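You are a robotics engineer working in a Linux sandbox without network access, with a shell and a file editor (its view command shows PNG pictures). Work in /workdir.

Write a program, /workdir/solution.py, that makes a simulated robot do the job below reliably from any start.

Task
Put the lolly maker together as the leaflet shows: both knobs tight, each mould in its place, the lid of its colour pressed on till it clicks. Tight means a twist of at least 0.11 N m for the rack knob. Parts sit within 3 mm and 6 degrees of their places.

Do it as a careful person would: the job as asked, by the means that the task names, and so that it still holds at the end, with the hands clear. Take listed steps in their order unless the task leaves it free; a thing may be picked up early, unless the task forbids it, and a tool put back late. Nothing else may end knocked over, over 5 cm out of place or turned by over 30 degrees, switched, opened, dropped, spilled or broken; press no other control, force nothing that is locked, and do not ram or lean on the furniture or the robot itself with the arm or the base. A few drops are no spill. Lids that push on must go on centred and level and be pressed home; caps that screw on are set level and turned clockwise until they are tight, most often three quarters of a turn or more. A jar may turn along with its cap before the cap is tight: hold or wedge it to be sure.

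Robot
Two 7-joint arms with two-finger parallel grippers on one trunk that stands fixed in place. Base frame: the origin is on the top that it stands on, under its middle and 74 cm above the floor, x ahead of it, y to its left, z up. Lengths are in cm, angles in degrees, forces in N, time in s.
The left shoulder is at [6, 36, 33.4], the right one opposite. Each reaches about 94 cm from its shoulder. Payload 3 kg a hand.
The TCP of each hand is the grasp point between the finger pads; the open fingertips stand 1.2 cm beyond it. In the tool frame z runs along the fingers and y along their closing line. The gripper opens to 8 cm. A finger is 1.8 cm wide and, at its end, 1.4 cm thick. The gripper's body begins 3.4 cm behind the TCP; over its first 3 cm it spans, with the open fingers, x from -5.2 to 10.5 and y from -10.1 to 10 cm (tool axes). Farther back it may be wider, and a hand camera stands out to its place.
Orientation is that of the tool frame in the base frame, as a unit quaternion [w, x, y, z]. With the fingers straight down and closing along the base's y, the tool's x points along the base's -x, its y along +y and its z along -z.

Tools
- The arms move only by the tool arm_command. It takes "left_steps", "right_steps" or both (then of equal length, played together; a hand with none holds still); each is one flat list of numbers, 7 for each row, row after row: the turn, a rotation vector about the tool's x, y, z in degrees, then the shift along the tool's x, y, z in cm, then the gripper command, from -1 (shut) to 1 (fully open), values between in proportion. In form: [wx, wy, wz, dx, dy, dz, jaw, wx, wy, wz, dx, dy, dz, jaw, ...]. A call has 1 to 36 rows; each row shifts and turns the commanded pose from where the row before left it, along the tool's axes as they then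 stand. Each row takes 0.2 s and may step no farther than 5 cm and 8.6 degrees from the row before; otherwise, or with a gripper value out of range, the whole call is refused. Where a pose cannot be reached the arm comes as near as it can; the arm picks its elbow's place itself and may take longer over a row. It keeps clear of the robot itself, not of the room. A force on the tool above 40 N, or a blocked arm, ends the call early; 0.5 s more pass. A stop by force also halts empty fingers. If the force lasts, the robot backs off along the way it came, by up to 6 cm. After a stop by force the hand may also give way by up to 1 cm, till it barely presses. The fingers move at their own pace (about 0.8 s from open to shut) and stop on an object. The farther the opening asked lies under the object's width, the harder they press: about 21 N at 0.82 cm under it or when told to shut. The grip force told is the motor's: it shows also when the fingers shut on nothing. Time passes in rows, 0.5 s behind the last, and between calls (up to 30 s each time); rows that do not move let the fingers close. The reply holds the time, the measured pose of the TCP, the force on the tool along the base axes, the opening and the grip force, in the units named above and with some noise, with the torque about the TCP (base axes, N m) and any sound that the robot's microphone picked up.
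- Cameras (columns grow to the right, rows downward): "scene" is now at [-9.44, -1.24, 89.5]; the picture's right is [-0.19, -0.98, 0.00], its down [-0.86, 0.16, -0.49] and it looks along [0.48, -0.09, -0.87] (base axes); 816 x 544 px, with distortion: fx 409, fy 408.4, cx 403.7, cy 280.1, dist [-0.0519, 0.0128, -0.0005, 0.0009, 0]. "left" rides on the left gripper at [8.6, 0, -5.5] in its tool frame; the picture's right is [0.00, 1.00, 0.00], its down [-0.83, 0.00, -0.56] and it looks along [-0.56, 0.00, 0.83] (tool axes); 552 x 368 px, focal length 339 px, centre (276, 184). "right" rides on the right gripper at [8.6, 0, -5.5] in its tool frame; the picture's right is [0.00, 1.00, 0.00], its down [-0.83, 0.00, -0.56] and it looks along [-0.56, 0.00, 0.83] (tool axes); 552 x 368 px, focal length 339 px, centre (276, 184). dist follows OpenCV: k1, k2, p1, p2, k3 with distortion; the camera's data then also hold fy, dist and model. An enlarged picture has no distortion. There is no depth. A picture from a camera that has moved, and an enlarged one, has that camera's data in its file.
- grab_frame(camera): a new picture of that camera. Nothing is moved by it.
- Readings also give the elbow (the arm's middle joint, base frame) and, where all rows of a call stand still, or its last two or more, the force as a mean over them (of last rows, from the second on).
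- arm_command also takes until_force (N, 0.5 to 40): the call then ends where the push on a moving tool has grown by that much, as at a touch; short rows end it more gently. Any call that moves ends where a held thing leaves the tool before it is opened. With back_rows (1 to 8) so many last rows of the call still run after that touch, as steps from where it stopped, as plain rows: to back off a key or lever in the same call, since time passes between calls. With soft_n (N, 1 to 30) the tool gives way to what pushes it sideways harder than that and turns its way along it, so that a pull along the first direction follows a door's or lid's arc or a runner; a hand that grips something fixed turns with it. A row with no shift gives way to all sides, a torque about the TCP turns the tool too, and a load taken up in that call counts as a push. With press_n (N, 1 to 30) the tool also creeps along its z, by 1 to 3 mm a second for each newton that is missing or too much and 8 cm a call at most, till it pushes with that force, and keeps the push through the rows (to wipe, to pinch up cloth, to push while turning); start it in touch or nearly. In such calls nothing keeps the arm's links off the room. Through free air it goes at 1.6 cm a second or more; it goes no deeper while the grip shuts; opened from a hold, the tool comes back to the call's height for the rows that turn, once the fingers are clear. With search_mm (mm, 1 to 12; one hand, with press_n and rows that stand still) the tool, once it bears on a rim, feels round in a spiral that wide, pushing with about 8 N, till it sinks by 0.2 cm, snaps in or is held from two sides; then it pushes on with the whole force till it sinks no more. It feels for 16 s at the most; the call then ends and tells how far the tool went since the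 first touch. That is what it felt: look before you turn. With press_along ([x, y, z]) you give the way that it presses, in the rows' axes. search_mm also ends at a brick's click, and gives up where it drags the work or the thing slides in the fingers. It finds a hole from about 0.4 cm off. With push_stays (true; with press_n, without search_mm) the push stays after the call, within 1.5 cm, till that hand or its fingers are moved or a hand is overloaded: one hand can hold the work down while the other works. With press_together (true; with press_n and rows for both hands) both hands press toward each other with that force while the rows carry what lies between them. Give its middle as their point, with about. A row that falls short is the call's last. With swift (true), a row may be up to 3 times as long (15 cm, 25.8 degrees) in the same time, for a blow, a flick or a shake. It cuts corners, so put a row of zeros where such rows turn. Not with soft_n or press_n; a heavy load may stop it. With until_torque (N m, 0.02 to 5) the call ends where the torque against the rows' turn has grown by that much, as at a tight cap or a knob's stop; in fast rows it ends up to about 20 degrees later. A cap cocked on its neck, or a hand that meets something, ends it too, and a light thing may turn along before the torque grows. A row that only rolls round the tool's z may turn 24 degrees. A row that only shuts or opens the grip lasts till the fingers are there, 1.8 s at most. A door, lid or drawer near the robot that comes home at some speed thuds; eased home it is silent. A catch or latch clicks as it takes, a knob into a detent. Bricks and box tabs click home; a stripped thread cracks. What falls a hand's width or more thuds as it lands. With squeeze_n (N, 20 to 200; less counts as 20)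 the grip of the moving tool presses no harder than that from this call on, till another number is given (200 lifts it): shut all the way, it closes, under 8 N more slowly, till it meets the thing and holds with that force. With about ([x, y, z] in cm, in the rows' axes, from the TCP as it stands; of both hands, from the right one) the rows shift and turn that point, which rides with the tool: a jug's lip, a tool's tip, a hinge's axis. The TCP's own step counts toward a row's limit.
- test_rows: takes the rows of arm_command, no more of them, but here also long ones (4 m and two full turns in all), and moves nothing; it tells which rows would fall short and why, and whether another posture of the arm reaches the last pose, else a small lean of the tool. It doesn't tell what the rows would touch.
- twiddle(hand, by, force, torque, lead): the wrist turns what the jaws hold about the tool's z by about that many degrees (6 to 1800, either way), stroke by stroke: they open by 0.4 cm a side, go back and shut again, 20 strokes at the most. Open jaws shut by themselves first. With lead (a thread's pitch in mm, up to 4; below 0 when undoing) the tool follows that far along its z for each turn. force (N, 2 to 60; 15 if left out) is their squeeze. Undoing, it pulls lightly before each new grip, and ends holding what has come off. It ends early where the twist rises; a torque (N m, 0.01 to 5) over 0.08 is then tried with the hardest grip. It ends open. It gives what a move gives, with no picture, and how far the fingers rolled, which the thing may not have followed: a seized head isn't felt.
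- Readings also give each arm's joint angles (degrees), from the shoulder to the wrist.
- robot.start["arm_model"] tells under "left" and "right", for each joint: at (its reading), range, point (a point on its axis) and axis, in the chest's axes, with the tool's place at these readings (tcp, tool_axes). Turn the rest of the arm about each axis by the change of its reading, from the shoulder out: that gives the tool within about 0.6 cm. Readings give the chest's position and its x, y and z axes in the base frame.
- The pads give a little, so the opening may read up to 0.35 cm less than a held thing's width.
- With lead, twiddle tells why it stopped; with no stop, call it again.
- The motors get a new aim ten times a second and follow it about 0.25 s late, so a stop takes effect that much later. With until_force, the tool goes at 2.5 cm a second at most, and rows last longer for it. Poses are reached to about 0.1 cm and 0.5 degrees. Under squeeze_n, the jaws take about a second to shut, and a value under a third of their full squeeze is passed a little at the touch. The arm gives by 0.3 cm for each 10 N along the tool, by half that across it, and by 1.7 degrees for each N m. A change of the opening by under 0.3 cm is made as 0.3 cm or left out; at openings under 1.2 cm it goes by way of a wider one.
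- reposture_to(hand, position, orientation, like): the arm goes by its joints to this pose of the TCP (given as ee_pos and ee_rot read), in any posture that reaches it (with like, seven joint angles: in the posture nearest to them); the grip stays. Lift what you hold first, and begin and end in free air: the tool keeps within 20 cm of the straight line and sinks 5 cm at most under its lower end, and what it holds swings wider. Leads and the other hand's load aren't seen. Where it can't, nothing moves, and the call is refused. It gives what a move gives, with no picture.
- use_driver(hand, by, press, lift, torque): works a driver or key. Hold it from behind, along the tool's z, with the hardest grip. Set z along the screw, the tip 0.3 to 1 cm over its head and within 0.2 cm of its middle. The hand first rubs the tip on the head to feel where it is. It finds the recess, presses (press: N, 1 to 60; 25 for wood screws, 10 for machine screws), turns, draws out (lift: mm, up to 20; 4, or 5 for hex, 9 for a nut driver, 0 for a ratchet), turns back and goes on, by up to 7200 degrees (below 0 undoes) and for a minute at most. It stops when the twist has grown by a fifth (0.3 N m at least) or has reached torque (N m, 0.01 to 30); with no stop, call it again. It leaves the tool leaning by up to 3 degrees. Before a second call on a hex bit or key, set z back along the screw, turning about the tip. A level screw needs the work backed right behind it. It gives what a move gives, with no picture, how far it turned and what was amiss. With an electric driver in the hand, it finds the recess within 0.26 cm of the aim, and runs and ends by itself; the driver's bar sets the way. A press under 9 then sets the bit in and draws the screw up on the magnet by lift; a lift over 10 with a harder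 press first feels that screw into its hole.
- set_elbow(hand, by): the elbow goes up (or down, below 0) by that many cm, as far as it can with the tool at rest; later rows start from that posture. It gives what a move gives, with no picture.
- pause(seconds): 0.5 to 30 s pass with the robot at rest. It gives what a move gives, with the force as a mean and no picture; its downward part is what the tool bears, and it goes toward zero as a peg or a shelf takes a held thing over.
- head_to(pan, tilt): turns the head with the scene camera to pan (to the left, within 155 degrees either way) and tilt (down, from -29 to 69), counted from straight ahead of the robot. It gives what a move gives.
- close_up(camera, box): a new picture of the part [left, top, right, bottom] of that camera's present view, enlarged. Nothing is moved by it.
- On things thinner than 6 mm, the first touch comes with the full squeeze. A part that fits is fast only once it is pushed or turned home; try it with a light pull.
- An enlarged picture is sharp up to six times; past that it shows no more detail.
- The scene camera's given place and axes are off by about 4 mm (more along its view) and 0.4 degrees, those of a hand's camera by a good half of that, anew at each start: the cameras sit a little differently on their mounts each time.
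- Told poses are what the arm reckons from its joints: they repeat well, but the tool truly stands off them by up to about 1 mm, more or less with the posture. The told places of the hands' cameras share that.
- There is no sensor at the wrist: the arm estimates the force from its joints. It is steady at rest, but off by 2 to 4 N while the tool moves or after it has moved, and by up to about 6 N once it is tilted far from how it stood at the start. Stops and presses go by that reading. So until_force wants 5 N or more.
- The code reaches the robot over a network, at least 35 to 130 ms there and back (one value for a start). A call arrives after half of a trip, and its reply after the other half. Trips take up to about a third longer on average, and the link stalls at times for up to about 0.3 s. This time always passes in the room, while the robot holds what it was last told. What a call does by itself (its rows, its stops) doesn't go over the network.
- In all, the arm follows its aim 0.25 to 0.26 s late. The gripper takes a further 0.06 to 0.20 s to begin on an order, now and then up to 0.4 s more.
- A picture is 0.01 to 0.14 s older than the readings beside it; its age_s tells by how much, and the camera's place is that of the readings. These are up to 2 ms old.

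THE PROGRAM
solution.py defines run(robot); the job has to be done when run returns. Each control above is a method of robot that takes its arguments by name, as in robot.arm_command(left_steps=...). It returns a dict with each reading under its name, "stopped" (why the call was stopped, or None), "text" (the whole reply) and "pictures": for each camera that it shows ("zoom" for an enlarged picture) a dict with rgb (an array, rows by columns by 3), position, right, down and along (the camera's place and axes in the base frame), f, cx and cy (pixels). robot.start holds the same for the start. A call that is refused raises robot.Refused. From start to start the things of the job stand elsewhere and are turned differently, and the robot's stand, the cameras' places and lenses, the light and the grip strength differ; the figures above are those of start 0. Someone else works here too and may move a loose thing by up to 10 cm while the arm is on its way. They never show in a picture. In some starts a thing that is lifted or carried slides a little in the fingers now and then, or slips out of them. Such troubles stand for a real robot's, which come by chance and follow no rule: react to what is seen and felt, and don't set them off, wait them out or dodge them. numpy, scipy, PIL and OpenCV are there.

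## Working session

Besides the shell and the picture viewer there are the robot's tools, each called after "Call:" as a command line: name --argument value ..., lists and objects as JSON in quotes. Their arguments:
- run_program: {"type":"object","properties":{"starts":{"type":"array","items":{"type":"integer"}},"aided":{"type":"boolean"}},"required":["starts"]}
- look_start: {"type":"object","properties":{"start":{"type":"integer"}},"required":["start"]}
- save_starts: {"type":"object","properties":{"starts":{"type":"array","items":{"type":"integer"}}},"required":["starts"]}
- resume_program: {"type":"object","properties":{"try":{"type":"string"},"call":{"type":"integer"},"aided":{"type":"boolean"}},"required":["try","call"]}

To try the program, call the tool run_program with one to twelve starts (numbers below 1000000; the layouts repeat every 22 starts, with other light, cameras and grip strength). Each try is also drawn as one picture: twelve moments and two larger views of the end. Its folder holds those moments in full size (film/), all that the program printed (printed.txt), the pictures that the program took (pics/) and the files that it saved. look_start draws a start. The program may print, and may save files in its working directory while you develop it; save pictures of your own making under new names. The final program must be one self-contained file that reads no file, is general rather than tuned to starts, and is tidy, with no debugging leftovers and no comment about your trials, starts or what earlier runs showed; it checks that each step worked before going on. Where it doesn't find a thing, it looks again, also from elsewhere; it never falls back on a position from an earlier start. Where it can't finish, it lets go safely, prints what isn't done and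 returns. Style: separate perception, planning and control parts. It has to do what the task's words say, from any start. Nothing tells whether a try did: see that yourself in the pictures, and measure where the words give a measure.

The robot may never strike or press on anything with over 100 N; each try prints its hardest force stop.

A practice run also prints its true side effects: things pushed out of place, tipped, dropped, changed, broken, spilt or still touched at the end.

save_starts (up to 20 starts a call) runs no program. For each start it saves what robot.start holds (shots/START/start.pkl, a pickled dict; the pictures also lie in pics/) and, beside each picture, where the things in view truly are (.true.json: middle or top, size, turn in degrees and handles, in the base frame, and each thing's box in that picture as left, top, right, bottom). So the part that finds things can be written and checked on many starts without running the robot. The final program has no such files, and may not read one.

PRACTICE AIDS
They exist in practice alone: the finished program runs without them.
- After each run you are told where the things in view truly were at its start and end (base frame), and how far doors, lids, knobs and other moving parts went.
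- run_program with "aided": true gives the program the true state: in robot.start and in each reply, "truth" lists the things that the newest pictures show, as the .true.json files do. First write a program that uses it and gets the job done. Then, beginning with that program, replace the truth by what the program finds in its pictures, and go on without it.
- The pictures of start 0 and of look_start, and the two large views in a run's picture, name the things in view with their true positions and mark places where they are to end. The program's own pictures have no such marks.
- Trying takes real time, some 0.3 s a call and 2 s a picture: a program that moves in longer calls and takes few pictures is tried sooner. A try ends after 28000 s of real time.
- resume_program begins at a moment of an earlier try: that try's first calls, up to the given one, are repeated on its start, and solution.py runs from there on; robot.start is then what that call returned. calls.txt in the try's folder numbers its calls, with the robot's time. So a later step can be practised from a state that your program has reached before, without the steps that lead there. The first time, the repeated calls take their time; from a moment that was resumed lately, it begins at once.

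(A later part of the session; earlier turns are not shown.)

```bash
cd /workdir && cat src/20_kin.py src/32_motion.py
```

```text
# ======================================================================
# Planning: kinematics, clearance and paths
# ======================================================================

class Chain:
    """Kinematics and outline of one arm, on batches of joint angles."""

    EASY = vec(0, 0, 0, 115, 0, 65, -20)

    def __init__(self, model, chest):
        self.at = vec(*model["at"])
        self.low, self.high = np.array(model["range"], float).T
        self.axes = unit(np.array(model["axis"], float))
        self.points = np.array(model["point"], float) + chest
        self.tool = Pose(vec(*model["tcp"]) + chest, Rotation.from_matrix(np.transpose(model["tool_axes"])).as_matrix())
        self.cross = np.array([np.cross(np.eye(3), a) for a in self.axes])
        self.shoulder = self.points[0]
        self.link, self.centres, self.radii = map(np.array, zip(*self._outline()))

    def _outline(self):
        """Balls that cover the arm, as (link, centre, radius)."""
        p, a = self.points, self.axes
        forearm = a[4] * np.sign(a[4] @ (p[4] - p[3]))
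        below_elbow = p[4] - forearm * ((p[4] - p[3]) @ forearm)
        inward = -a[5] * np.sign(a[5][1] * p[0][1])    # the arms are mirror images
        runs = [(0, p[0] * (1, 1, 0) + 5 * Z, p[0] - 12 * Z, 4, 7.5),
                (1, p[1] - 6 * a[1], p[1] + 6 * a[1], 3, 7.0),
                (2, p[1] + 0.3 * (p[2] - p[1]), p[2] + 0.2 * (p[1] - p[2]), 4, 6.8),
                (3, p[3] - 5.5 * a[3], p[3] + 5.5 * a[3], 3, 6.5),
                (4, below_elbow + 3 * forearm, below_elbow + 17 * forearm, 4, 6.5),
                (5, p[4] - 15 * forearm + 4 * inward, p[4] + 7 * inward, 4, 5.5),
                (5, p[4] - 15 * forearm, p[4], 3, 5.3),
                (6, self.tool((0, 0, -23)), self.tool((0, 0, -15)), 3, 5.0),
                (7, self.tool((0, -7, -9.5)), self.tool((0, 7, -9.5)), 4, 4.0),
                (7, self.tool((0, -8.3, -5.3)), self.tool((0, 8.3, -5.3)), 6, 2.9),
                (7, self.tool((-3.8, 0, -6.3)), self.tool((8.9, 0, -6.8)), 2, 2.5),
                (7, self.tool((0, -4.8, -0.7)), self.tool((0, 4.8, -0.7)), 5, 2.1)]
        return [(link, centre, radius) for link, start, end, count, radius in runs
                for centre in np.linspace(start, end, count)]

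    def _motions(self, q):
        """How each link has moved from the model's posture: rotations and shifts."""
        angle = np.radians(np.atleast_2d(q) - self.at)[:, :, None, None]
        own = np.eye(3) + np.sin(angle) * self.cross + (1 - np.cos(angle)) * (self.cross @ self.cross)
        rots, shifts = [np.broadcast_to(np.eye(3), own[:, 0].shape)], [np.zeros((len(own), 3))]
        for i in range(7):
            rots.append(rots[i] @ own[:, i])
            shifts.append(shifts[i] + (rots[i] - rots[i + 1]) @ self.points[i])
        return np.stack(rots, 1), np.stack(shifts, 1)

    def tools(self, q):
        rots, shifts = self._motions(q)
        return rots[:, 7] @ self.tool.p + shifts[:, 7], rots[:, 7] @ self.tool.R

    def pose(self, q):
        p, rot = self.tools(q)
        return Pose(p[0], rot[0])

    def balls(self, q):
        rots, shifts = self._motions(q)
        return np.einsum("nbij,bj->nbi", rots[:, self.link], self.centres) + shifts[:, self.link]

    def margin(self, q):
        """Degrees to the nearest joint limit, or to the stretched elbow."""
        return np.minimum(np.minimum(q - self.low, self.high - q).min(-1), q[..., 3] - 30)

    def solve(self, p, rot, q, rounds=40, relax=0.25):
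        """Inverse kinematics from the seeds q; spare freedom goes into staying off the limits."""
        q = np.array(q, float)
        low, high = self.low + 1.5, self.high - 1.5
        low[3] = 31.0
        for k in range(rounds + 1):
            rots, shifts = self._motions(q)
            tcp = rots[:, 7] @ self.tool.p + shifts[:, 7]
            twist = Rotation.from_matrix(rot @ np.swapaxes(rots[:, 7] @ self.tool.R, 1, 2)).as_rotvec()
            error = np.hstack([(p - tcp) / 30, twist])
            if k == rounds:
                return q, (norm(error[:, :3]) < 0.002) & (norm(twist) < 0.005)
            axes = np.einsum("njab,jb->nja", rots[:, :7], self.axes)
            points = np.einsum("njab,jb->nja", rots[:, :7], self.points) + shifts[:, :7]
            jac = np.concatenate([np.cross(axes, tcp[:, None] - points) / 30, axes], 2)
            room = np.minimum(q - low, high - q)
            give = np.clip(room / 6, 0.15, 1)[:, :, None]
            push = (np.exp((low - q) / 12) - np.exp((q - high) / 12)) + np.radians(self.EASY - q) * 0.08
            push *= relax * (k < rounds - 6)
            wanted = error - np.einsum("nja,nj->na", jac, push)
            normal = np.swapaxes(jac, 1, 2) @ (give * jac) + 4e-4 * np.eye(6)
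            step = (give * jac @ np.linalg.solve(normal, wanted[..., None]))[..., 0] + push
            step /= np.maximum(1, np.abs(step).max(1, keepdims=True) / 0.45)
            q = np.clip(q + np.degrees(step), low, high)

    def shifted(self, q, by):
        """The postures that carry on from q when the tool is shifted, and whether they do."""
        p, rot = self.tools(q)
        after, solved = self.solve(p + by, rot, np.atleast_2d(q), rounds=16, relax=0.03)
        return after, solved & (np.abs(after - q).max(1) < 60)

    def seeds(self, p, rot, now):
        """Starting postures for the inverse kinematics, several for each tool pose."""
        wrist = p - 20.7 * rot[:, :, 2] - self.shoulder
        bearing = np.degrees(np.arctan2(wrist[:, 1], wrist[:, 0])) * self.axes[0][2]
        seeds = [np.tile(now, (len(p), 1))]
        for roll, swung in ((-160, 0), (-45, 0), (70, 0), (-45, 70), (-45, -70)):
            seed = np.tile(vec(0, abs(swung) / 2, swung, 115 + abs(swung) / 2, -swung / 2, 65, roll), (len(p), 1))
            seed[:, 0] = bearing - swung
            seeds.append(seed)
        return np.stack(seeds, 1)


MAST = [Cone(axis_pose((0, 0, 0), Z), 0, 6.0, 8, 6.0),
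        Cone(axis_pose((0, 0, 0), unit(vec(-0.15, 0, 1))), 0, 5.0, 95, 5.0)]


class Space:
    """What one arm has to keep clear of while the other one stands still."""

    SPARE = vec(1.2, 1.2, 3, 3, 3, 1, 1, 0.5)    # for each link, the further room that it keeps from the other arm

    def __init__(self, chain, solids, ceiling, other_chain, other_q, load, barred, leeway):
        self.chain, self.solids, self.ceiling, self.barred = chain, list(solids) + MAST, ceiling, barred
        self.other, self.other_arm = other_chain.balls(other_q), other_chain.link < 7
        self.radii = chain.radii - leeway * (chain.link < 2)
        self.spans = (chain.radii[:, None] + other_chain.radii - leeway * (other_chain.link < 2)
                      + np.maximum.outer(self.SPARE[chain.link], self.SPARE[other_chain.link]))
        self.load = np.zeros((0, 4)) if load is None else balls_round(load)

    def rooms(self, q, travelling=True):
        """For each posture, the least room (cm) round the arm and its height over the ceiling.

        When the arm is not travelling, the gripper and its load are left to a finer check.
        """
        chain, link = self.chain, self.chain.link
        balls, radii, arm, hand = chain.balls(q), self.radii, (link >= 2) & (link < 7), link == 7
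        wrist, shoulder, shunned = link >= 5, link <= 2, self.other_arm | travelling
        robot = np.min([self._apart(balls[:, wrist], balls[:, shoulder], radii[wrist, None] + radii[shoulder] - 0.5),
                        self._apart(balls[:, arm], self.other, self.spans[arm]),
                        self._apart(balls[:, hand], self.other[:, shunned], self.spans[hand][:, shunned])], 0)
        balls, radii = balls[:, arm | (hand & travelling)], radii[arm | (hand & travelling)]
        if travelling:
            p, rot = chain.tools(q)
            balls = np.concatenate([balls, p[:, None] + self.load[:, :3] @ np.swapaxes(rot, 1, 2)], 1)
            radii = np.concatenate([radii, self.load[:, 3]])
        room, height = (distance_to(self.solids, balls, 14) - radii).min(1), (balls[..., 2] - radii).min(1)
        return np.array([np.min([room, robot, height], 0), height - self.ceiling * travelling])

    @staticmethod
    def _apart(a, b, spans):
        square = (a * a).sum(-1)[:, :, None] + (b * b).sum(-1)[:, None] - 2 * a @ np.swapaxes(b, 1, 2)
        return (np.sqrt(np.maximum(square, 0)) - spans).min((1, 2))

    def postures(self, poses, now, travelling=True):
        """Postures for the tool poses: for each, the index of its pose, its joint angles and its cost."""
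        chain = self.chain
        p, rot = np.array([pose.p for pose in poses]), np.array([pose.R for pose in poses])
        seeds = chain.seeds(p, rot, now)
        index = np.repeat(np.arange(len(poses)), seeds.shape[1])
        q, solved = chain.solve(p[index], rot[index], seeds.reshape(-1, 7))
        _, distinct = np.unique(np.column_stack([index, np.rint(q / 25)])[solved], axis=0, return_index=True)
        index, q = index[solved][distinct], q[solved][distinct]
        cost = self.cost(q, now, travelling) if len(q) else np.zeros(0)
        usable = np.isfinite(cost)
        return index[usable], q[usable], cost[usable]

    def cost(self, q, now, travelling=True):
        room, margin = self.rooms(q, travelling).min(0), self.chain.margin(q)
        cost = (12 / (margin + 1) + 3 / np.maximum(room, 0.1) + np.abs(q - now) @ vec(1, 1, 1, 1, 1, 1, 0.6) / 400
                + np.maximum(np.abs(q[:, [2, 4]]) - 60, 0).sum(1) / 100
                + np.maximum(np.abs(q[:, 2]) - 100, 0) / 15 + np.maximum(-35 - q[:, 1], 0) / 10
                + np.maximum(-10 - q[:, 5], 0) / 3
                + np.maximum(q[:, 0] + q[:, 2] * np.cos(np.radians(q[:, 1])) - 30, 0) / 35 + self.shunning(q))
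        return np.where((room > 1.0) & (margin > 2.5), cost, np.inf)

    def shunning(self, q):
        """What it costs that postures are like those which the arm has failed to get to."""
        return sum(10 * (np.abs(q - barred)[:, :5].max(1) < 22) for barred in self.barred)

    def path(self, start, goal, wanted=2.5):
        """Waypoints from one posture to another, or None."""
        ends = self.rooms(np.array([start, goal])).T - 0.2

        def is_free(a, b):
            steps = np.linspace(a, b, int(np.abs(b - a).max() / 2.5) + 2)
            eased = [end[:, None] + np.abs(steps - q).max(1) / 12 for end, q in zip(ends, (start, goal))]
            return (self.rooms(steps) >= np.minimum(wanted, np.minimum(*eased))).all()

        if len(self.load):
            route = self._straight(start, goal, is_free)
            if route:
                return route[1:]
        route = [start, goal] if is_free(start, goal) else self._straight(start, goal, is_free)
        route = route or self._explore(start, goal, is_free)
        if route is None:
            return None
        short = [route[0]]
        while len(route) > 1:
            route = route[max(k for k in range(1, len(route)) if k == 1 or is_free(route[0], route[k])):]
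            short.append(route[0])
        return short[1:]

    def _straight(self, start, goal, is_free):
        """Tries to take the tool along the straight line, then along ever higher arches."""
        ends = self.chain.tools(np.array([start, goal]))[0]
        count = int(norm(ends[1] - ends[0]) / 20 + np.abs(goal - start)[:6].max() / 70) + 1
        for rise in (0, 2, 5, 9, 14, 22):
            postures, places = np.linspace(start, goal, count + 1), np.linspace(*ends, count + 1)
            vias, _ = self.chain.shifted(postures, places + rise * Z - self.chain.tools(postures)[0])
            for route in ([start, *vias[1:-1], goal], [start, *vias, goal]):
                if all(is_free(a, b) for a, b in itertools.pairwise(route)):
                    return route
        return None

    def _explore(self, start, goal, is_free):
        """Grows a tree of free moves from both ends until they meet."""
        random = np.random.default_rng(0)
        low = np.maximum(np.minimum(start, goal) - 45, self.chain.low + 4)
        high = np.minimum(np.maximum(start, goal) + 45, self.chain.high - 4)
        trees = [[[start]], [[goal]]]
        for k in range(800):
            grown, waiting = trees[k % 2], trees[1 - k % 2]
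            aim = random.uniform(low, high)
            branch = min(grown, key=lambda b: norm(b[-1] - aim))
            new = branch[-1] + unit(aim - branch[-1]) * min(45, norm(aim - branch[-1]))
            if is_free(branch[-1], new):
                grown.append(branch + [new])
                facing = min(waiting, key=lambda b: norm(b[-1] - new))
                if is_free(new, facing[-1]):
                    return (grown[-1] + facing[::-1])[::1 if k % 2 == 0 else -1]
        return None


def balls_round(thing):
    """Balls (x, y, z, radius) that cover a held thing."""
    if thing.kind == "rack":
        balls = [(x, y, 0.4, 1.4) for x in np.linspace(-7.5, 7.5, 7) for y in np.linspace(-4.5, 4.5, 5)]
        balls += [(*stud, 0.4, 1.5) for stud in STUDS]
    else:
        along_axis = {"mould": ((1, 1.7), (3.3, 1.8), (5.6, 2.0)), "knob": ((0.75, 1.5),),
                      "lid": ((-4.2, 0.8), (-2.5, 0.8), (0.2, 2.1), (2.6, 1.1))}
        balls = [(0, 0, z, radius) for z, radius in along_axis[thing.kind]]
    balls = np.array(balls, float)
    return np.column_stack([thing.pose(balls[:, :3]), balls[:, 3]])


def viewing(target, heading, elevation, distance):
    """The tool pose at which the hand's camera looks down on the target from that distance."""
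    rot = pointing_down(heading, elevation - 90 + CAMERA_PITCH)
    return Pose(target - direction(heading, 90 + elevation) * distance - rot @ CAMERA_AT, rot)


def viewpoints(target, distance, earlier, solids):
    """Tool poses for a look at the target, and a cost for each: clear lines unlike the earlier ones are cheap."""
    ways = [(heading, elevation) for heading in range(0, 360, 30) for elevation in (48, 60, 72, 86)]
    poses = [viewing(target, heading, elevation, distance) for heading, elevation in ways]
    costs = []
    for pose, (_, elevation) in zip(poses, ways):
        eye = pose(CAMERA_AT)
        apart = min([angle_between(eye - target, view.pose.p - target) for view in earlier], default=90)
        costs.append(abs(elevation - 64) / 15 + max(50 - apart, 0) / 8
                     + 8 * hidden_by(solids, target + circle(0.8, 0.5, 4), eye).mean())
    return poses, np.array(costs)


class Motion:
    """Takes the arms round the things on the table."""

    PARKED = vec(-30, -15, 0, 105, 0, 88, -20)

    def __init__(self, arms, world):
        self.arms, self.world = arms, world
        self.barred = {hand: [] for hand in HANDS}    # the postures that an arm has failed to get to
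        self.leeway = 0.0    # how much nearer than usual the arms may come to their feet and to the leaflet

    def space(self, hand, other_q=None, load=None):
        """The room for one arm, with the other one where it is or at other_q."""
        other, chains, world = other_hand(hand), self.arms.chains, self.world
        other_q = self.arms.joints(other) if other_q is None else other_q
        things = world.others()
        if other in world.held:
            things.append(world.held[other].at(chains[other].pose(other_q) @ world.held[other].pose))
        return Space(chains[hand], solids_of(things) + world.keep_out(self.leeway), world.ceiling, chains[other],
                     other_q, load or world.held.get(hand), self.barred[hand], self.leeway)

    def check_grip(self, hand):
        if hand in self.world.held and self.arms.gap(hand) < EMPTY:
            raise Trouble(f"the {self.world.held.pop(hand)} slipped out of the {hand} hand")

    def move(self, hand, goal, step, **options):
        """Goes straight to a tool pose and returns why it stopped early; a blocked arm is not tried that way again."""
        stopped = self.arms.move(hand, goal, step, **options)
        self.check_grip(hand)
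        if stopped and "blocked" in stopped:
            self.barred[hand].append(self.arms.joints(hand))
            raise Trouble(f"the {hand} arm is blocked")
        return stopped

    def go(self, hand, q):
        """Moves one arm to a posture."""
        arms, failure = self.arms, "does not arrive"
        goal = arms.chains[hand].pose(q)
        for _ in range(3):
            path = self.space(hand).path(arms.joints(hand), q)
            if path is None:
                failure = "finds no way"
                break
            stopped = next(filter(None, (arms.take_posture(hand, via) for via in path)), None)
            self.check_grip(hand)
            if stopped and ("force" in stopped or "blocked" in stopped):
                failure = "met something on its way"
                break
            pose = arms.pose(hand)
            if norm(pose.p - goal.p) < 0.7 and norm(rotvec(pose.R.T @ goal.R)) < 3:
                return
        self.barred[hand].append(q)
        raise Trouble(f"the {hand} arm {failure}")

    def park(self, hand):
        if np.abs(self.arms.joints(hand) - self.PARKED).max() > 8:
            self.go(hand, self.PARKED)

    def choices(self, hand, poses, costs):
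        """The cost and posture of each way to any of the tool poses, the cheapest first, with the other arm parked."""
        index, q, effort = self.space(hand, self.PARKED).postures(poses, self.arms.joints(hand))
        easy = self.arms.chains[hand].margin(q) > 6
        return sorted(zip((np.take(costs, index) + effort)[easy], q[easy]), key=lambda choice: choice[0])
```

```bash
cd /workdir && cat src/45_handler.py
```

```text
# ======================================================================
# The job: handling the things
# ======================================================================

# For each kind: how far over its seat it first meets anything, may be let go, and may be seen to sit afterwards.
ENTRY = {"rack": STUD_TOP - POST_TOP, "knob": STUD_TOP - RACK_TOP, "mould": RACK_TOP - PLATE_TOP, "lid": 0.7}
SLACK = {"rack": 0.35, "knob": 0.85, "mould": 0.25, "lid": 0.45}
HIGHEST = {"rack": 0.6, "knob": 1.5, "mould": 0.45, "lid": 0.9}
NUDGES = [(0, 0, 0), *circle(0.17, 0, 6)[[0, 3, 1, 4, 2, 5]]]
SWING, NOTCH, MOST_STROKES = 140, 18, 13    # the wrist swings so far either way to turn a knob, notch by notch
TRIAL_LIFT = 3.4    # lifted by this much, a lid's stick is still in its mould and the mould still in the rack


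class Handler:
    """Picks things up, passes them on, puts them in their places, screws and presses."""

    def __init__(self, scout, planner):
        self.scout, self.planner = scout, planner
        self.eyes, self.motion, self.arms, self.world = scout.eyes, scout.motion, scout.arms, scout.world
        self.exits = {}    # for each hand that is down among the things, the shift that takes it out again
        self.grips, self.openings = {}, {}

    def hover(self, reach):
        """Travels to where the straight way to a pose begins, and comes to rest there."""
        self.motion.go(reach.hand, reach.q)
        self.openings[reach.hand] = reach.gap
        if reach.hand in self.world.held:
            self.arms.rest(reach.hand)
        else:
            self.arms.set_gap(reach.hand, reach.gap)

    def advance(self, hand, goal, way, force=7.0):
        """Goes straight in to the goal, or until it is stopped twice at one place; returns how far it stopped short."""
        arms, step, short = self.arms, 0.5, np.inf
        self.exits.setdefault(hand, (way, arms.pose(hand).p @ way))
        while True:
            stopped = self.motion.move(hand, goal, step, until_force=force)
            if not stopped:
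                arms.settle(hand, goal, 0.08, 0.5)
            step, before, short = 0.25, short, norm(goal.p - arms.pose(hand).p)
            log("  advance", hand, "short", goal.p - arms.pose(hand).p, "force", arms.force(hand), arms.joints(hand).round())  #DEV
            if not stopped or short < 0.35 or short > before - 0.3:
                return short

    def enter(self, hand, goal, way):
        """Brings an empty hand to the goal."""
        self.exits[hand] = way, self.arms.pose(hand).p @ way
        self.motion.move(hand, goal.shifted(way * min(5.0, (self.arms.pose(hand).p - goal.p) @ way)), 1.5)
        if self.advance(hand, goal, way) > 0.4:
            raise Trouble(f"the {hand} hand is stopped on its way in")

    def withdraw(self, hand, inwards=False):
        """Takes a hand out the way it came or, if asked, slanting away from the table's edge."""
        if hand in self.exits:
            way, level = self.exits.pop(hand)
            pose = self.arms.pose(hand)
            rise = max(level - pose.p @ way, 0.1)
            aside = self.planner.inwards(hand, way, rise) if inwards else 0
            if inwards: log("  lift", self.world.table.room(pose.p), "->", self.world.table.room(pose.p + rise * way + aside), aside, rise)  #DEV
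            off, out = pose.shifted(min(rise, LIFT_OFF) * way), pose.shifted(rise * way + aside)
            self.arms.play(hand, self.arms.rows_to(hand, off, 0.5) + self.arms.rows_to(hand, out, 1.3, off))
            self.motion.check_grip(hand)

    def let_go(self, hand, gap):
        self.world.held.pop(hand, None)
        self.arms.set_gap(hand, gap)
        self.withdraw(hand)

    def clear(self, hand):
        """Takes a hand out from among the things; an empty one opens first."""
        self.motion.check_grip(hand)
        if hand in self.exits and hand not in self.world.held:
            self.arms.set_gap(hand, self.openings[hand])
        self.withdraw(hand)

    def close_on(self, hand, width, thing):
        """Shuts the fingers on a thing; one that turns out not to be there is forgotten."""
        self.arms.set_gap(hand, 0)
        gap = self.arms.gap(hand)
        log("  closed", hand, "gap", gap, "for", width, "force", self.arms.force(hand))  #DEV
        if gap < width / 2 and thing in self.world.mounted:
            self.world.mounted.remove(thing)
        if not max(width - 0.55, EMPTY) < gap < width + 0.7:
            self.world.forget(thing)
            self.clear(hand)
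            raise Trouble(f"the {hand} hand has missed the {thing}")

    def take(self, thing, reach):
        """Closes on a thing where the reach has it, and notes it as held."""
        hand, grip = reach.hand, reach.grip
        self.enter(hand, reach.tool, reach.way)
        self.close_on(hand, grip.width, thing)
        self.grips[hand] = grip
        self.world.held[hand] = replace(thing, pose=grip.holds, views=())

    def pick(self, thing, reach, seat, shunned):
        """Lifts a loose thing and returns the hand that holds it."""
        for tries_left in (2, 1, 0):
            log("pick", thing, thing.centre, "tilt", thing.pose.tilt, reach.hand, reach.grip.use, reach.grip.lean, reach.grip.width, reach.gap, "cost", reach.cost, reach.q)  #DEV
            self.motion.park(other_hand(reach.hand))
            self.hover(reach)
            site, before = thing.pose.local(reach.tool.p), thing
            thing = self.scout.confirm(before, reach.hand, len(shunned) < 2)
            if thing.kind == "rack":
                turned = norm(rotvec(before.pose.R.T @ thing.pose.R)) > 1.5
            else:    # the others are round
                site, turned = site * Z, angle_between(thing.pose.axis, before.pose.axis) > 4
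            shift = thing.pose(site) - before.pose(site)
            if not tries_left or (norm(shift) < 0.35 and not turned):
                break
            reach = self.planner.pick(thing, seat, shunned)
            if not reach:
                raise Trouble(f"there is no grip on the {thing}")
        self.take(thing, replace(reach, tool=reach.tool.shifted(shift)))
        self.world.loose.remove(thing)
        self.withdraw(reach.hand, inwards=True)
        _TAG[0] = "held"  #DEV
        self.scout.check_held(reach.hand, [self.eyes.look(reach.hand)])
        return reach.hand

    def pass_over(self, giver):
        """Passes a thing to the other hand; False if there is no way to."""
        world, arms, taker = self.world, self.arms, other_hand(giver)
        q = self.planner.meeting(giver)
        if q is None:
            return False
        self.motion.park(taker)
        self.motion.go(giver, q)
        arms.rest(giver)
        _TAG[0] = "pass"  #DEV
        self.scout.check_held(giver, [self.eyes.look(giver)])
        for tries_left in (1, 0):
            reach = self.planner.take_over(giver, arms.joints(giver))
            if not reach:
                return False
            log("pass", arms.pose(giver).p, arms.joints(giver), reach.tool.p, reach.q, reach.cost)  #DEV
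            self.hover(reach)
            self.motion.check_grip(giver)
            before = world.in_hand(giver, arms.pose(giver))
            self.scout.check_held(giver, [self.eyes.look(giver), self.eyes.look(taker, before.centre, 18)])
            thing = world.in_hand(giver, arms.pose(giver))
            if not tries_left or angle_between(thing.pose.axis, before.pose.axis) < 6:
                break
        rot = swing(reach.tool.axis, -thing.pose.axis) @ reach.tool.R
        self.grips[giver] = replace(self.grips[giver], use=MOVE)    # should the other hand miss it, it is put down
        self.take(thing, replace(reach, tool=Pose(thing.pose(reach.grip.tool.p), rot), way=thing.pose.axis))
        tool = arms.pose(giver)
        self.exits[giver] = -tool.axis, 7 - tool.p @ tool.axis
        self.let_go(giver, arms.gap(giver) + 2.4)
        self.withdraw(taker)
        return True

    def set_down(self, hand):
        """Puts a held thing on a free part of the table and returns it as it was let go."""
        arms = self.arms
        reach = self.planner.set_down(hand, self.world.held[hand], self.grips[hand].width)
        if not reach:
            raise Trouble(f"there is no room to put the {self.world.held[hand]} down")
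        log("set down", hand, reach.tool.p)  #DEV
        self.motion.park(other_hand(hand))
        self.hover(reach)
        self.advance(hand, reach.tool, Z, force=5.0)
        thing = self.world.in_hand(hand, arms.pose(hand))
        self.let_go(hand, reach.gap)
        return thing

    def aim(self, hand, seat):
        """Looks, and returns the tool pose that puts the held thing in its seat, turned as it is now."""
        world = self.world
        _TAG[0] = "aim"  #DEV
        view = self.eyes.look(hand)
        self.motion.check_grip(hand)
        self.scout.check_stand(view)
        self.scout.check_held(hand, [view])
        thing, target = world.in_hand(hand, self.arms.pose(hand)), world.stand.pose @ seat
        if thing.kind == "rack":
            target = target @ flat_pose(0, 0, 0, 180 * (thing.pose.R[:, 0] @ target.R[:, 0] < 0))
        else:
            target = Pose(target.p, swing(thing.pose.axis, Z) @ thing.pose.R)
        return tool_for(world.held[hand], target)

    def sight_stand(self, thing, reach, seat):
        """Looks at the stand from where the hand will bring a thing that is going to block its view."""
        placing = self.planner.place(reach.hand, thing.at(reach.grip.holds), seat, reach.grip.width, thing)
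        if placing:
            self.motion.park(other_hand(reach.hand))
            self.hover(placing)
            _TAG[0] = "sight"  #DEV
            self.scout.check_stand(self.eyes.look(reach.hand))

    def place(self, hand, seat):
        """Puts the held thing in its seat and lets go; False if it cannot go there with this grip."""
        world = self.world
        for _ in range(3):
            reach = self.planner.place(hand, world.held[hand], seat, self.grips[hand].width)
            if not reach:
                return False
            log("place", hand, reach.tool.p, "tilt", 180 - reach.tool.tilt, reach.gap, "cost", reach.cost, reach.q)  #DEV
            self.motion.park(other_hand(hand))
            self.hover(reach)
            goal = self.aim(hand, seat)
            if norm(goal.p - reach.tool.p) < 0.8 and norm(rotvec(goal.R.T @ reach.tool.R)) < 6:
                break
        self.put_in(hand, seat, goal, reach.gap)
        return True

    def put_in(self, hand, seat, goal, gap):
        """Lowers the held thing into its seat, presses it on if it is a lid, lets go and checks it."""
        thing, clicks = replace(self.world.held[hand], pose=seat), self.arms.clicks
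        self.lower(hand, seat, goal)
        if thing.kind == "lid" and not thing.fast:
            self.press(hand, clicks)
        self.let_go(hand, gap)
        thing.fast |= thing.kind in ("rack", "mould") or (thing.kind == "lid" and self.arms.clicks > clicks)
        height = self.scout.check_seated(thing, hand)
        if height > HIGHEST[thing.kind] or (thing.kind == "knob" and height < KNOB_LOWEST):
            raise Trouble(f"the {thing} does not sit at the right height")
        self.world.mounted.append(thing)

    def lower(self, hand, seat, goal):
        """Lowers the held thing into its seat, with a fresh look just over it and small shifts if it sticks.

        A thing that may have caught is never lifted out again, for the stand would come with it.
        """
        arms, kind = self.arms, self.world.held[hand].kind
        over = (ENTRY[kind] + 0.7) * Z
        self.exits.setdefault(hand, (Z, arms.pose(hand).p[2]))
        arms.move(hand, Pose((*goal.p[:2], arms.pose(hand).p[2]), goal.R), 1.0)
        if self.advance(hand, goal.shifted(over), Z) > 0.5:
            raise Trouble(f"the {kind} meets something over its place")
        goal, start = self.aim(hand, seat), over
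        for nudge in NUDGES[:3 if kind == "knob" else None]:
            arms.settle(hand, goal.shifted(start + nudge))
            height = self.sink(hand, goal.shifted(nudge), SLACK[kind])
            if kind == "knob" and height > SLACK[kind]:
                height -= self.coax(hand)
            if height < SLACK[kind]:
                return
            start = (height + 0.35) * Z
        if kind != "knob" and height > ENTRY[kind] - 0.3:
            raise Trouble(f"the {kind} does not go into its place")

    def sink(self, hand, goal, slack):
        """Goes down to the goal, or until the held thing is stopped twice at one height; returns that height."""
        arms, heights = self.arms, [np.inf]
        while len(heights) < 5:
            pose = arms.pose(hand)
            near = Pose((*goal.p[:2], min(goal.p[2] + slack + 0.55, pose.p[2] - 0.05)), goal.R)
            rows = arms.rows_to(hand, near, 0.35) + arms.rows_to(hand, goal.shifted(-0.1 * Z), 0.12, near)
            arms.play(hand, rows, until_force=5.5)
            self.motion.check_grip(hand)
            heights.append(arms.pose(hand).p[2] - goal.p[2])
            log("  sunk", arms.pose(hand).p - goal.p, "force", arms.force(hand))  #DEV
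            if heights[-1] < slack or heights[-1] > heights[-2] - 0.15:
                break
        return heights[-1]

    def coax(self, hand):
        """Presses a knob that bears on its stud's tip, and if that fails feels round; returns how far it sank."""
        start = self.arms.pose(hand).p
        for options in ({}, {"search_mm": 3}):
            self.arms.press(hand, 8, **options)
            sunk = (start - self.arms.pose(hand).p)[2]
            log("  coaxed", options, self.arms.pose(hand).p - start, "force", self.arms.force(hand))  #DEV
            if sunk > 0.3:
                break
        return sunk

    def press(self, hand, clicks):
        """Presses down, ever harder until there has been a click."""
        arms = self.arms
        for force in (12, 20, 30):
            arms.press(hand, force)
            log("  press", force, arms.pose(hand).p, arms.force(hand))  #DEV
            if arms.clicks > clicks:
                break

    def reseat(self, lid):
        """Lifts a lid that has not clicked a little way: either its mould comes along, or it is pressed on afresh."""
        world, arms = self.world, self.arms
        at, seat = lid.pose((0, 0, 2.2)), lid.pose
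        reach = cheapest(self.planner.at_stand(hand, at, range(0, 360, 15), 3.4) for hand in HANDS)
        if not reach:
            raise Trouble(f"there is no way to the {lid}")
        hand = reach.hand
        self.motion.park(other_hand(hand))
        self.straddle(reach, at)
        self.close_on(hand, HANDLE_WIDTH, lid)
        world.mounted.remove(lid)
        world.held[hand] = lid.at(arms.pose(hand).inverse() @ world.stand.pose @ seat)
        self.grips[hand] = Grip(PLACE, world.held[hand].pose.inverse(), HANDLE_WIDTH, reach.gap, 0.0)
        arms.move(hand, arms.pose(hand).shifted(TRIAL_LIFT * Z), 0.5)
        goal = self.aim(hand, seat)
        world.held[hand].fast = self.scout.is_lifted(world.seated("mould", seat.shifted(-MOULD_HEIGHT * Z)), hand)
        self.put_in(hand, seat, goal, reach.gap)
        if not world.seated("lid", seat).fast:
            raise Trouble(f"the {lid} does not click")

    def straddle(self, reach, at):
        """Brings a hand's open fingers down on either side of a point of the stand."""
        self.hover(reach)
        _TAG[0] = "grasp"  #DEV
        self.scout.check_stand(self.eyes.look(reach.hand))
        self.enter(reach.hand, Pose(self.world.stand.pose(at), reach.tool.R), Z)

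    def screw(self, knob):
        """Screws a knob down until it is tight, while the other hand keeps the stand from turning.

        That hand has the far lug between its fingers but does not squeeze it, for it would creep up out of the pads.
        """
        world, arms = self.world, self.arms
        at = knob.pose((0, 0, FINGERTIP + 0.65))    # the turning fingers have to stay well over the rack
        far = vec(-knob.pose.p[0], 0, POST_TOP + 0.55)
        hold = self.planner.to_hold(far, at)
        if not hold:
            raise Trouble("the stand cannot be held")
        holder, hand = hold.hand, other_hand(hold.hand)
        self.motion.park(hand)
        self.straddle(hold, far)
        arms.set_gap(holder, KNOB_WIDTH + 0.25)
        reach = self.planner.to_knob(hand, at, arms.joints(holder))
        if not reach:
            self.motion.barred[holder].append(hold.q)
            raise Trouble("there is no way to the knob")
        log("screw", hand, reach.q, hold.q)  #DEV
        self.straddle(reach, at)
        log("  caged", arms.gap(holder), world.stand.pose.local(arms.pose(holder).p) - far)  #DEV
        if norm(world.stand.pose(far) - arms.pose(holder).p) > 0.7:
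            raise Trouble(f"the stand's lug is not between the {holder} fingers")
        tight = self.wind_down(hand, knob)
        self.let_go(hand, reach.gap if arms.gap(hand) > EMPTY else 0)
        height = self.scout.check_seated(knob, hand)
        knob.fast = bool(tight) and abs(height) < 0.35
        self.let_go(holder, hold.gap)
        if tight is False and height < -0.1:
            print("A knob lies on the rack and turns freely, so it is upside down.")
            world.mounted.remove(knob)
            world.loose.append(turned_over(world.on_stand(knob.at(knob.pose.shifted(-KNOB_CHAMFER * Z)))))
        elif not knob.fast:
            raise Trouble("the knob is not down and tight")

    def wind_down(self, hand, knob):
        """Turns the gripped knob: True once it is tight, False if it goes on turning freely, None if the grip is lost.

        The wrist feels twist too coarsely to tell when it is tight. But when the knob's corners prise
        the shut fingers apart, the twist is well over what is asked for. The stroke ends there,
        since a knob that goes on slipping walks out of the pads; a fresh grip confirms it.
        """
        arms, middle, prised = self.arms, self.arms.pose(hand).p, 0
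        for _ in range(MOST_STROKES):
            arms.set_gap(hand, KNOB_WIDTH + 1.3)
            arms.roll(hand, -KNOB_FACET * max((arms.rolled(hand) + (0 if prised else SWING)) // KNOB_FACET, 0))
            tool = arms.pose(hand)
            arms.settle(hand, Pose(middle, swing(tool.axis, -Z) @ tool.R), 0.08, 0.6)
            self.grip_flats(hand, knob)
            least = arms.gap(hand)
            for _ in np.arange(arms.rolled(hand), SWING, NOTCH):
                if arms.roll(hand, NOTCH) or arms.gap(hand) < KNOB_FLATS - 0.2:
                    return None
                log("    rolled", arms.gap(hand), arms.pose(hand).p - middle, arms.force(hand), arms.force(other_hand(hand)), arms.reply[hand + "_torque"][2], arms.joints(hand).round())  #DEV
                least = min(least, arms.gap(hand))
                if arms.gap(hand) > least + 0.09:
                    prised += 1
                    break
            else:
                prised = 0
            if prised == 2:
                return True
        return False

    def grip_flats(self, hand, knob):
        """Shuts the fingers on two flats of a knob; the opening tells how far they are off, but not which way."""
        arms, off = self.arms, 0.0
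        self.close_on(hand, KNOB_WIDTH, knob)
        for other_way in (False, True) * 2:
            if arms.gap(hand) < KNOB_FLATS + 0.05:
                break
            off = -2 * off if other_way else KNOB_FACET / 2 - np.degrees(np.arccos(min(arms.gap(hand) / KNOB_WIDTH, 1)))
            arms.set_gap(hand, KNOB_WIDTH + 1.0)
            arms.roll(hand, off)
            self.close_on(hand, KNOB_WIDTH, knob)
```

```bash
cd /workdir && cat src/15_world.py && cat m1.py && cat d0.py && cat build.py && nproc && sed -n 1,124p src/30_control.py
```

```text
class World:
    """What is known, at present, about the things on the table."""

    def __init__(self):
        self.table = self.stand = self.leaflet = None
        self.fixtures = []    # the trays and the holders
        self.loose = []       # the rack and the parts that wait their turn
        self.mounted = []     # what has been put on the stand, in the stand's frame
        self.held = {}        # what each hand holds, in its tool frame
        self.backdrop = []    # the space behind the table
        self.ceiling = LEAFLET_FACE((0, LEAFLET_SIZE[1], 0))[2] + 0.8    # the arms travel above this height

    def on_stand(self, thing):
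        return thing.at(self.stand.pose @ thing.pose)

    @property
    def standing(self):
        """Everything but the loose and the held things."""
        return [*filter(None, (self.leaflet, self.stand)), *self.fixtures, *map(self.on_stand, self.mounted)]

    @property
    def has_rack(self):
        return any(thing.kind == "rack" for thing in self.mounted)

    def keep_out(self, leeway=0.0):
        """Further solids that the arms have to stay out of."""
        if self.leaflet is None:
            return []
        (width, height), room = LEAFLET_SIZE, LEAFLET_GUARD - leeway / 2
        guard = box_between((-width / 2 - room, 22, -0.4 - room), (width / 2 + room, height + room, room))
        return [*self.backdrop, guard.moved(self.leaflet.pose @ LEAFLET_FACE)]

    def others(self, thing=None):
        return [other for other in self.standing + self.loose if other is not thing]

    def forget(self, thing):
        """Drops a loose mould or lid that is not as it was thought to be, so that it has to be found afresh."""
        if thing in self.loose and thing.kind in ("mould", "lid"):
            self.loose.remove(thing)

    def in_hand(self, hand, tool):
        return self.held[hand].at(tool @ self.held[hand].pose)

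    def is_on_stand(self, thing):
        return bool((np.abs(self.stand.pose.local(thing.centre))[:2] < SOLIDS["stand"][0].half[:2] + 1).all())

    def seated(self, kind, seat):
        return next((thing for thing in self.mounted if thing.kind == kind and norm(thing.pose.p - seat.p) < 2), None)

    def count(self, kind, colour=None):
        return sum(thing.kind == kind and colour in (None, thing.colour)
                   for thing in (*self.loose, *self.mounted, *self.held.values()))
import sys,os,core,mock,time,traceback
from core import *
exec(open(sys.argv[1]).read(),core.__dict__)
for n in map(int,sys.argv[2:]):
    S=mock.Sim(n%22,mock.layout(n%22),n,float(os.environ.get('SLIP',0))); d=f'/workdir/mk/{n}'; os.system(f'rm -rf {d}; mkdir -p {d}'); os.chdir(d); core._N[0]=0; t0=time.time()
    S.moves=int(os.environ.get('MOVES',0))
    try: core.run(S)
    except Exception: print(traceback.format_exc()[-900:])
    print(n,'sim',round(S.t),'real',round(time.time()-t0),'clicked',len(S.clicked),'knobs',list(S.spin.values()),flush=True); os.system('grep "SIM " log.txt | cut -c1-150 | head'); os.chdir('/workdir')

#!/usr/bin/env python3
# build.py [dev-suffix-file | final]
import sys,glob,re
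src=''.join(open(f).read() for f in sorted(glob.glob('/workdir/src/*.py')))
if len(sys.argv)>1 and sys.argv[1]=='final':
    src=''.join(l for l in src.splitlines(True) if '#DEV' not in l)
    open('/workdir/solution.py','w').write(src)
else:
    src=open('/workdir/devhead.py').read()+src
    src+=open('/workdir/devtail.py').read(); open('/workdir/core.py','w').write(src)
    if len(sys.argv)>1: open('/workdir/solution.py','w').write(src+open(sys.argv[1]).read())
2


# ======================================================================
# Control
# ======================================================================

def other_hand(hand):
    return HANDS[1 - HANDS.index(hand)]


class Arms:
    """Moves the two arms and keeps their latest readings."""

    def __init__(self, robot):
        self.robot, self.reply = robot, robot.start
        chest = vec(*robot.start["chest position"])
        self.chains = {hand: Chain(robot.start["arm_model"][hand], chest) for hand in HANDS}
        self.clicks = 0
        self.jaw = {hand: min(self.gap(hand) / 4 - 1, 1.0) for hand in HANDS}

    def pose(self, hand):
        w, x, y, z = self.reply[f"{hand}_ee_rot"]
        return Pose(self.reply[f"{hand}_ee_pos"], Rotation.from_quat((x, y, z, w)).as_matrix())

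    def joints(self, hand):
        return vec(*self.reply[f"{hand}_joint angles"])

    def gap(self, hand):
        return self.reply[f"{hand}_finger_gap"]

    def force(self, hand):
        return vec(*self.reply[f"{hand}_contact_force"])

    def call(self, name, **arguments):
        """Runs one control and returns why it stopped early, if it did."""
        try:
            reply = getattr(self.robot, name)(**arguments)
        except self.robot.Refused as refusal:
            raise Trouble(f"{name} was refused: {refusal}") from None
        self.reply = reply
        self.clicks += any(sound in str(reply.get("heard")) for sound in ("snap", "click"))
        _T[0] = reply["t"]; _extra = {k: v for k, v in reply.items() if k not in self.robot.start and not any(w in k for w in ("joints allow", "truth", "mean", "stopped", "stops so far"))}  #DEV
        if reply["stopped"] or _extra: log("   ", name, "STOP" if reply["stopped"] else "", (reply["stopped"] or "").split(";")[0], _extra or "")  #DEV
        return reply["stopped"]

    def rows_to(self, hand, goal, step, start=None, turn_step=6.0):
        """Rows along the straight line from the start, or the present pose, to the goal."""
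        start = start or self.pose(hand)
        whole_turn, whole_shift = rotvec(start.R.T @ goal.R), goal.p - start.p
        count = int(max(1, np.ceil(norm(whole_shift) / step), np.ceil(norm(whole_turn) / turn_step)))
        return [[*(whole_turn / count), *(whole_shift / count @ start.R @ turn(whole_turn, k / count)), self.jaw[hand]]
                for k in range(count)]

    def would_meet_itself(self, hand, goal):
        """Asks the robot whether the arm's own links bar it from a tool pose, in whatever posture."""
        steps = [float(value) for row in self.rows_to(hand, goal, 100, turn_step=100) for value in row]
        text = self.robot.test_rows(**{f"{hand}_steps": steps})["text"]
        log("    test", hand, goal.p, goal.axis, text[27:230])  #DEV
        return "no clear posture" in text and "other arm" not in text

    def still_rows(self, hand, count):
        return [[0, 0, 0, 0, 0, 0, self.jaw[hand]]] * count

    def rest(self, hand):
        return self.play(hand, self.still_rows(hand, 1))

    def press(self, hand, force, **options):
        """Presses straight down."""
        down = -Z @ self.pose(hand).R
        return self.play(hand, self.still_rows(hand, 6), press_n=force, press_along=down.tolist(), **options)

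    def play(self, hand, rows, **options):
        for first in range(0, len(rows), 36):
            steps = [float(value) for row in rows[first:first + 36] for value in row]
            stopped = self.call("arm_command", **{f"{hand}_steps": steps}, **options)
            if stopped:
                return stopped
        return None

    def move(self, hand, goal, step=2.0, **options):
        return self.play(hand, self.rows_to(hand, goal, step), **options)

    def rolled(self, hand):
        """How far the wrist has rolled, about the tool's z, from the middle of its range."""
        chain = self.chains[hand]
        return (self.joints(hand) - (chain.low + chain.high) / 2)[6] * np.sign(chain.axes[6] @ chain.tool.axis)

    def roll(self, hand, degrees):
        count = int(abs(degrees) / 23) + 1
        return self.play(hand, [[0, 0, degrees / count, 0, 0, 0, self.jaw[hand]]] * count)

    def trace(self, hand, poses, step=2.0):
        legs = itertools.pairwise([self.pose(hand), *poses])
        return self.play(hand, [row for start, goal in legs for row in self.rows_to(hand, goal, step, start)])

    def settle(self, hand, goal, within=0.04, degrees=0.2):
        """Trims the pose with small moves until it is the goal."""
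        for _ in range(4):
            pose = self.pose(hand)
            if norm(goal.p - pose.p) < within and norm(rotvec(pose.R.T @ goal.R)) < degrees:
                break
            self.play(hand, self.rows_to(hand, goal, 1.0) + self.still_rows(hand, 1))

    def set_gap(self, hand, gap):
        self.jaw[hand] = float(np.clip(gap / 4 - 1, -1, 1))
        self.rest(hand)

    def take_posture(self, hand, q):
        """Goes by the joints, in pieces short enough to keep to the straight way between two postures."""
        chain, start = self.chains[hand], self.joints(hand)
        pieces = int(np.max(np.abs(q - start) / (35, 30, 45, 35, 60, 45, 120))) + 1
        for before, via in itertools.pairwise(np.linspace(start, q, pieces + 1)):
            pose = chain.pose(via)
            x, y, z, w = Rotation.from_matrix(pose.R).as_quat().tolist()
            try:
                stopped = self.call("reposture_to", hand=hand, position=pose.p.tolist(), orientation=[w, x, y, z],
                                    like=via.tolist())
            except Trouble:
                log("    reposture refused", self.joints(hand), via, str(__import__("sys").exc_info()[1])[-110:])  #DEV
                stopped = self.trace(hand, [chain.pose(step) for step in np.linspace(before, via, 4)[1:]])
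            if np.abs(self.joints(hand) - via).max() > 15: log("    posture differs", via, self.joints(hand))  #DEV
            if stopped:
                return stopped
        return None
```

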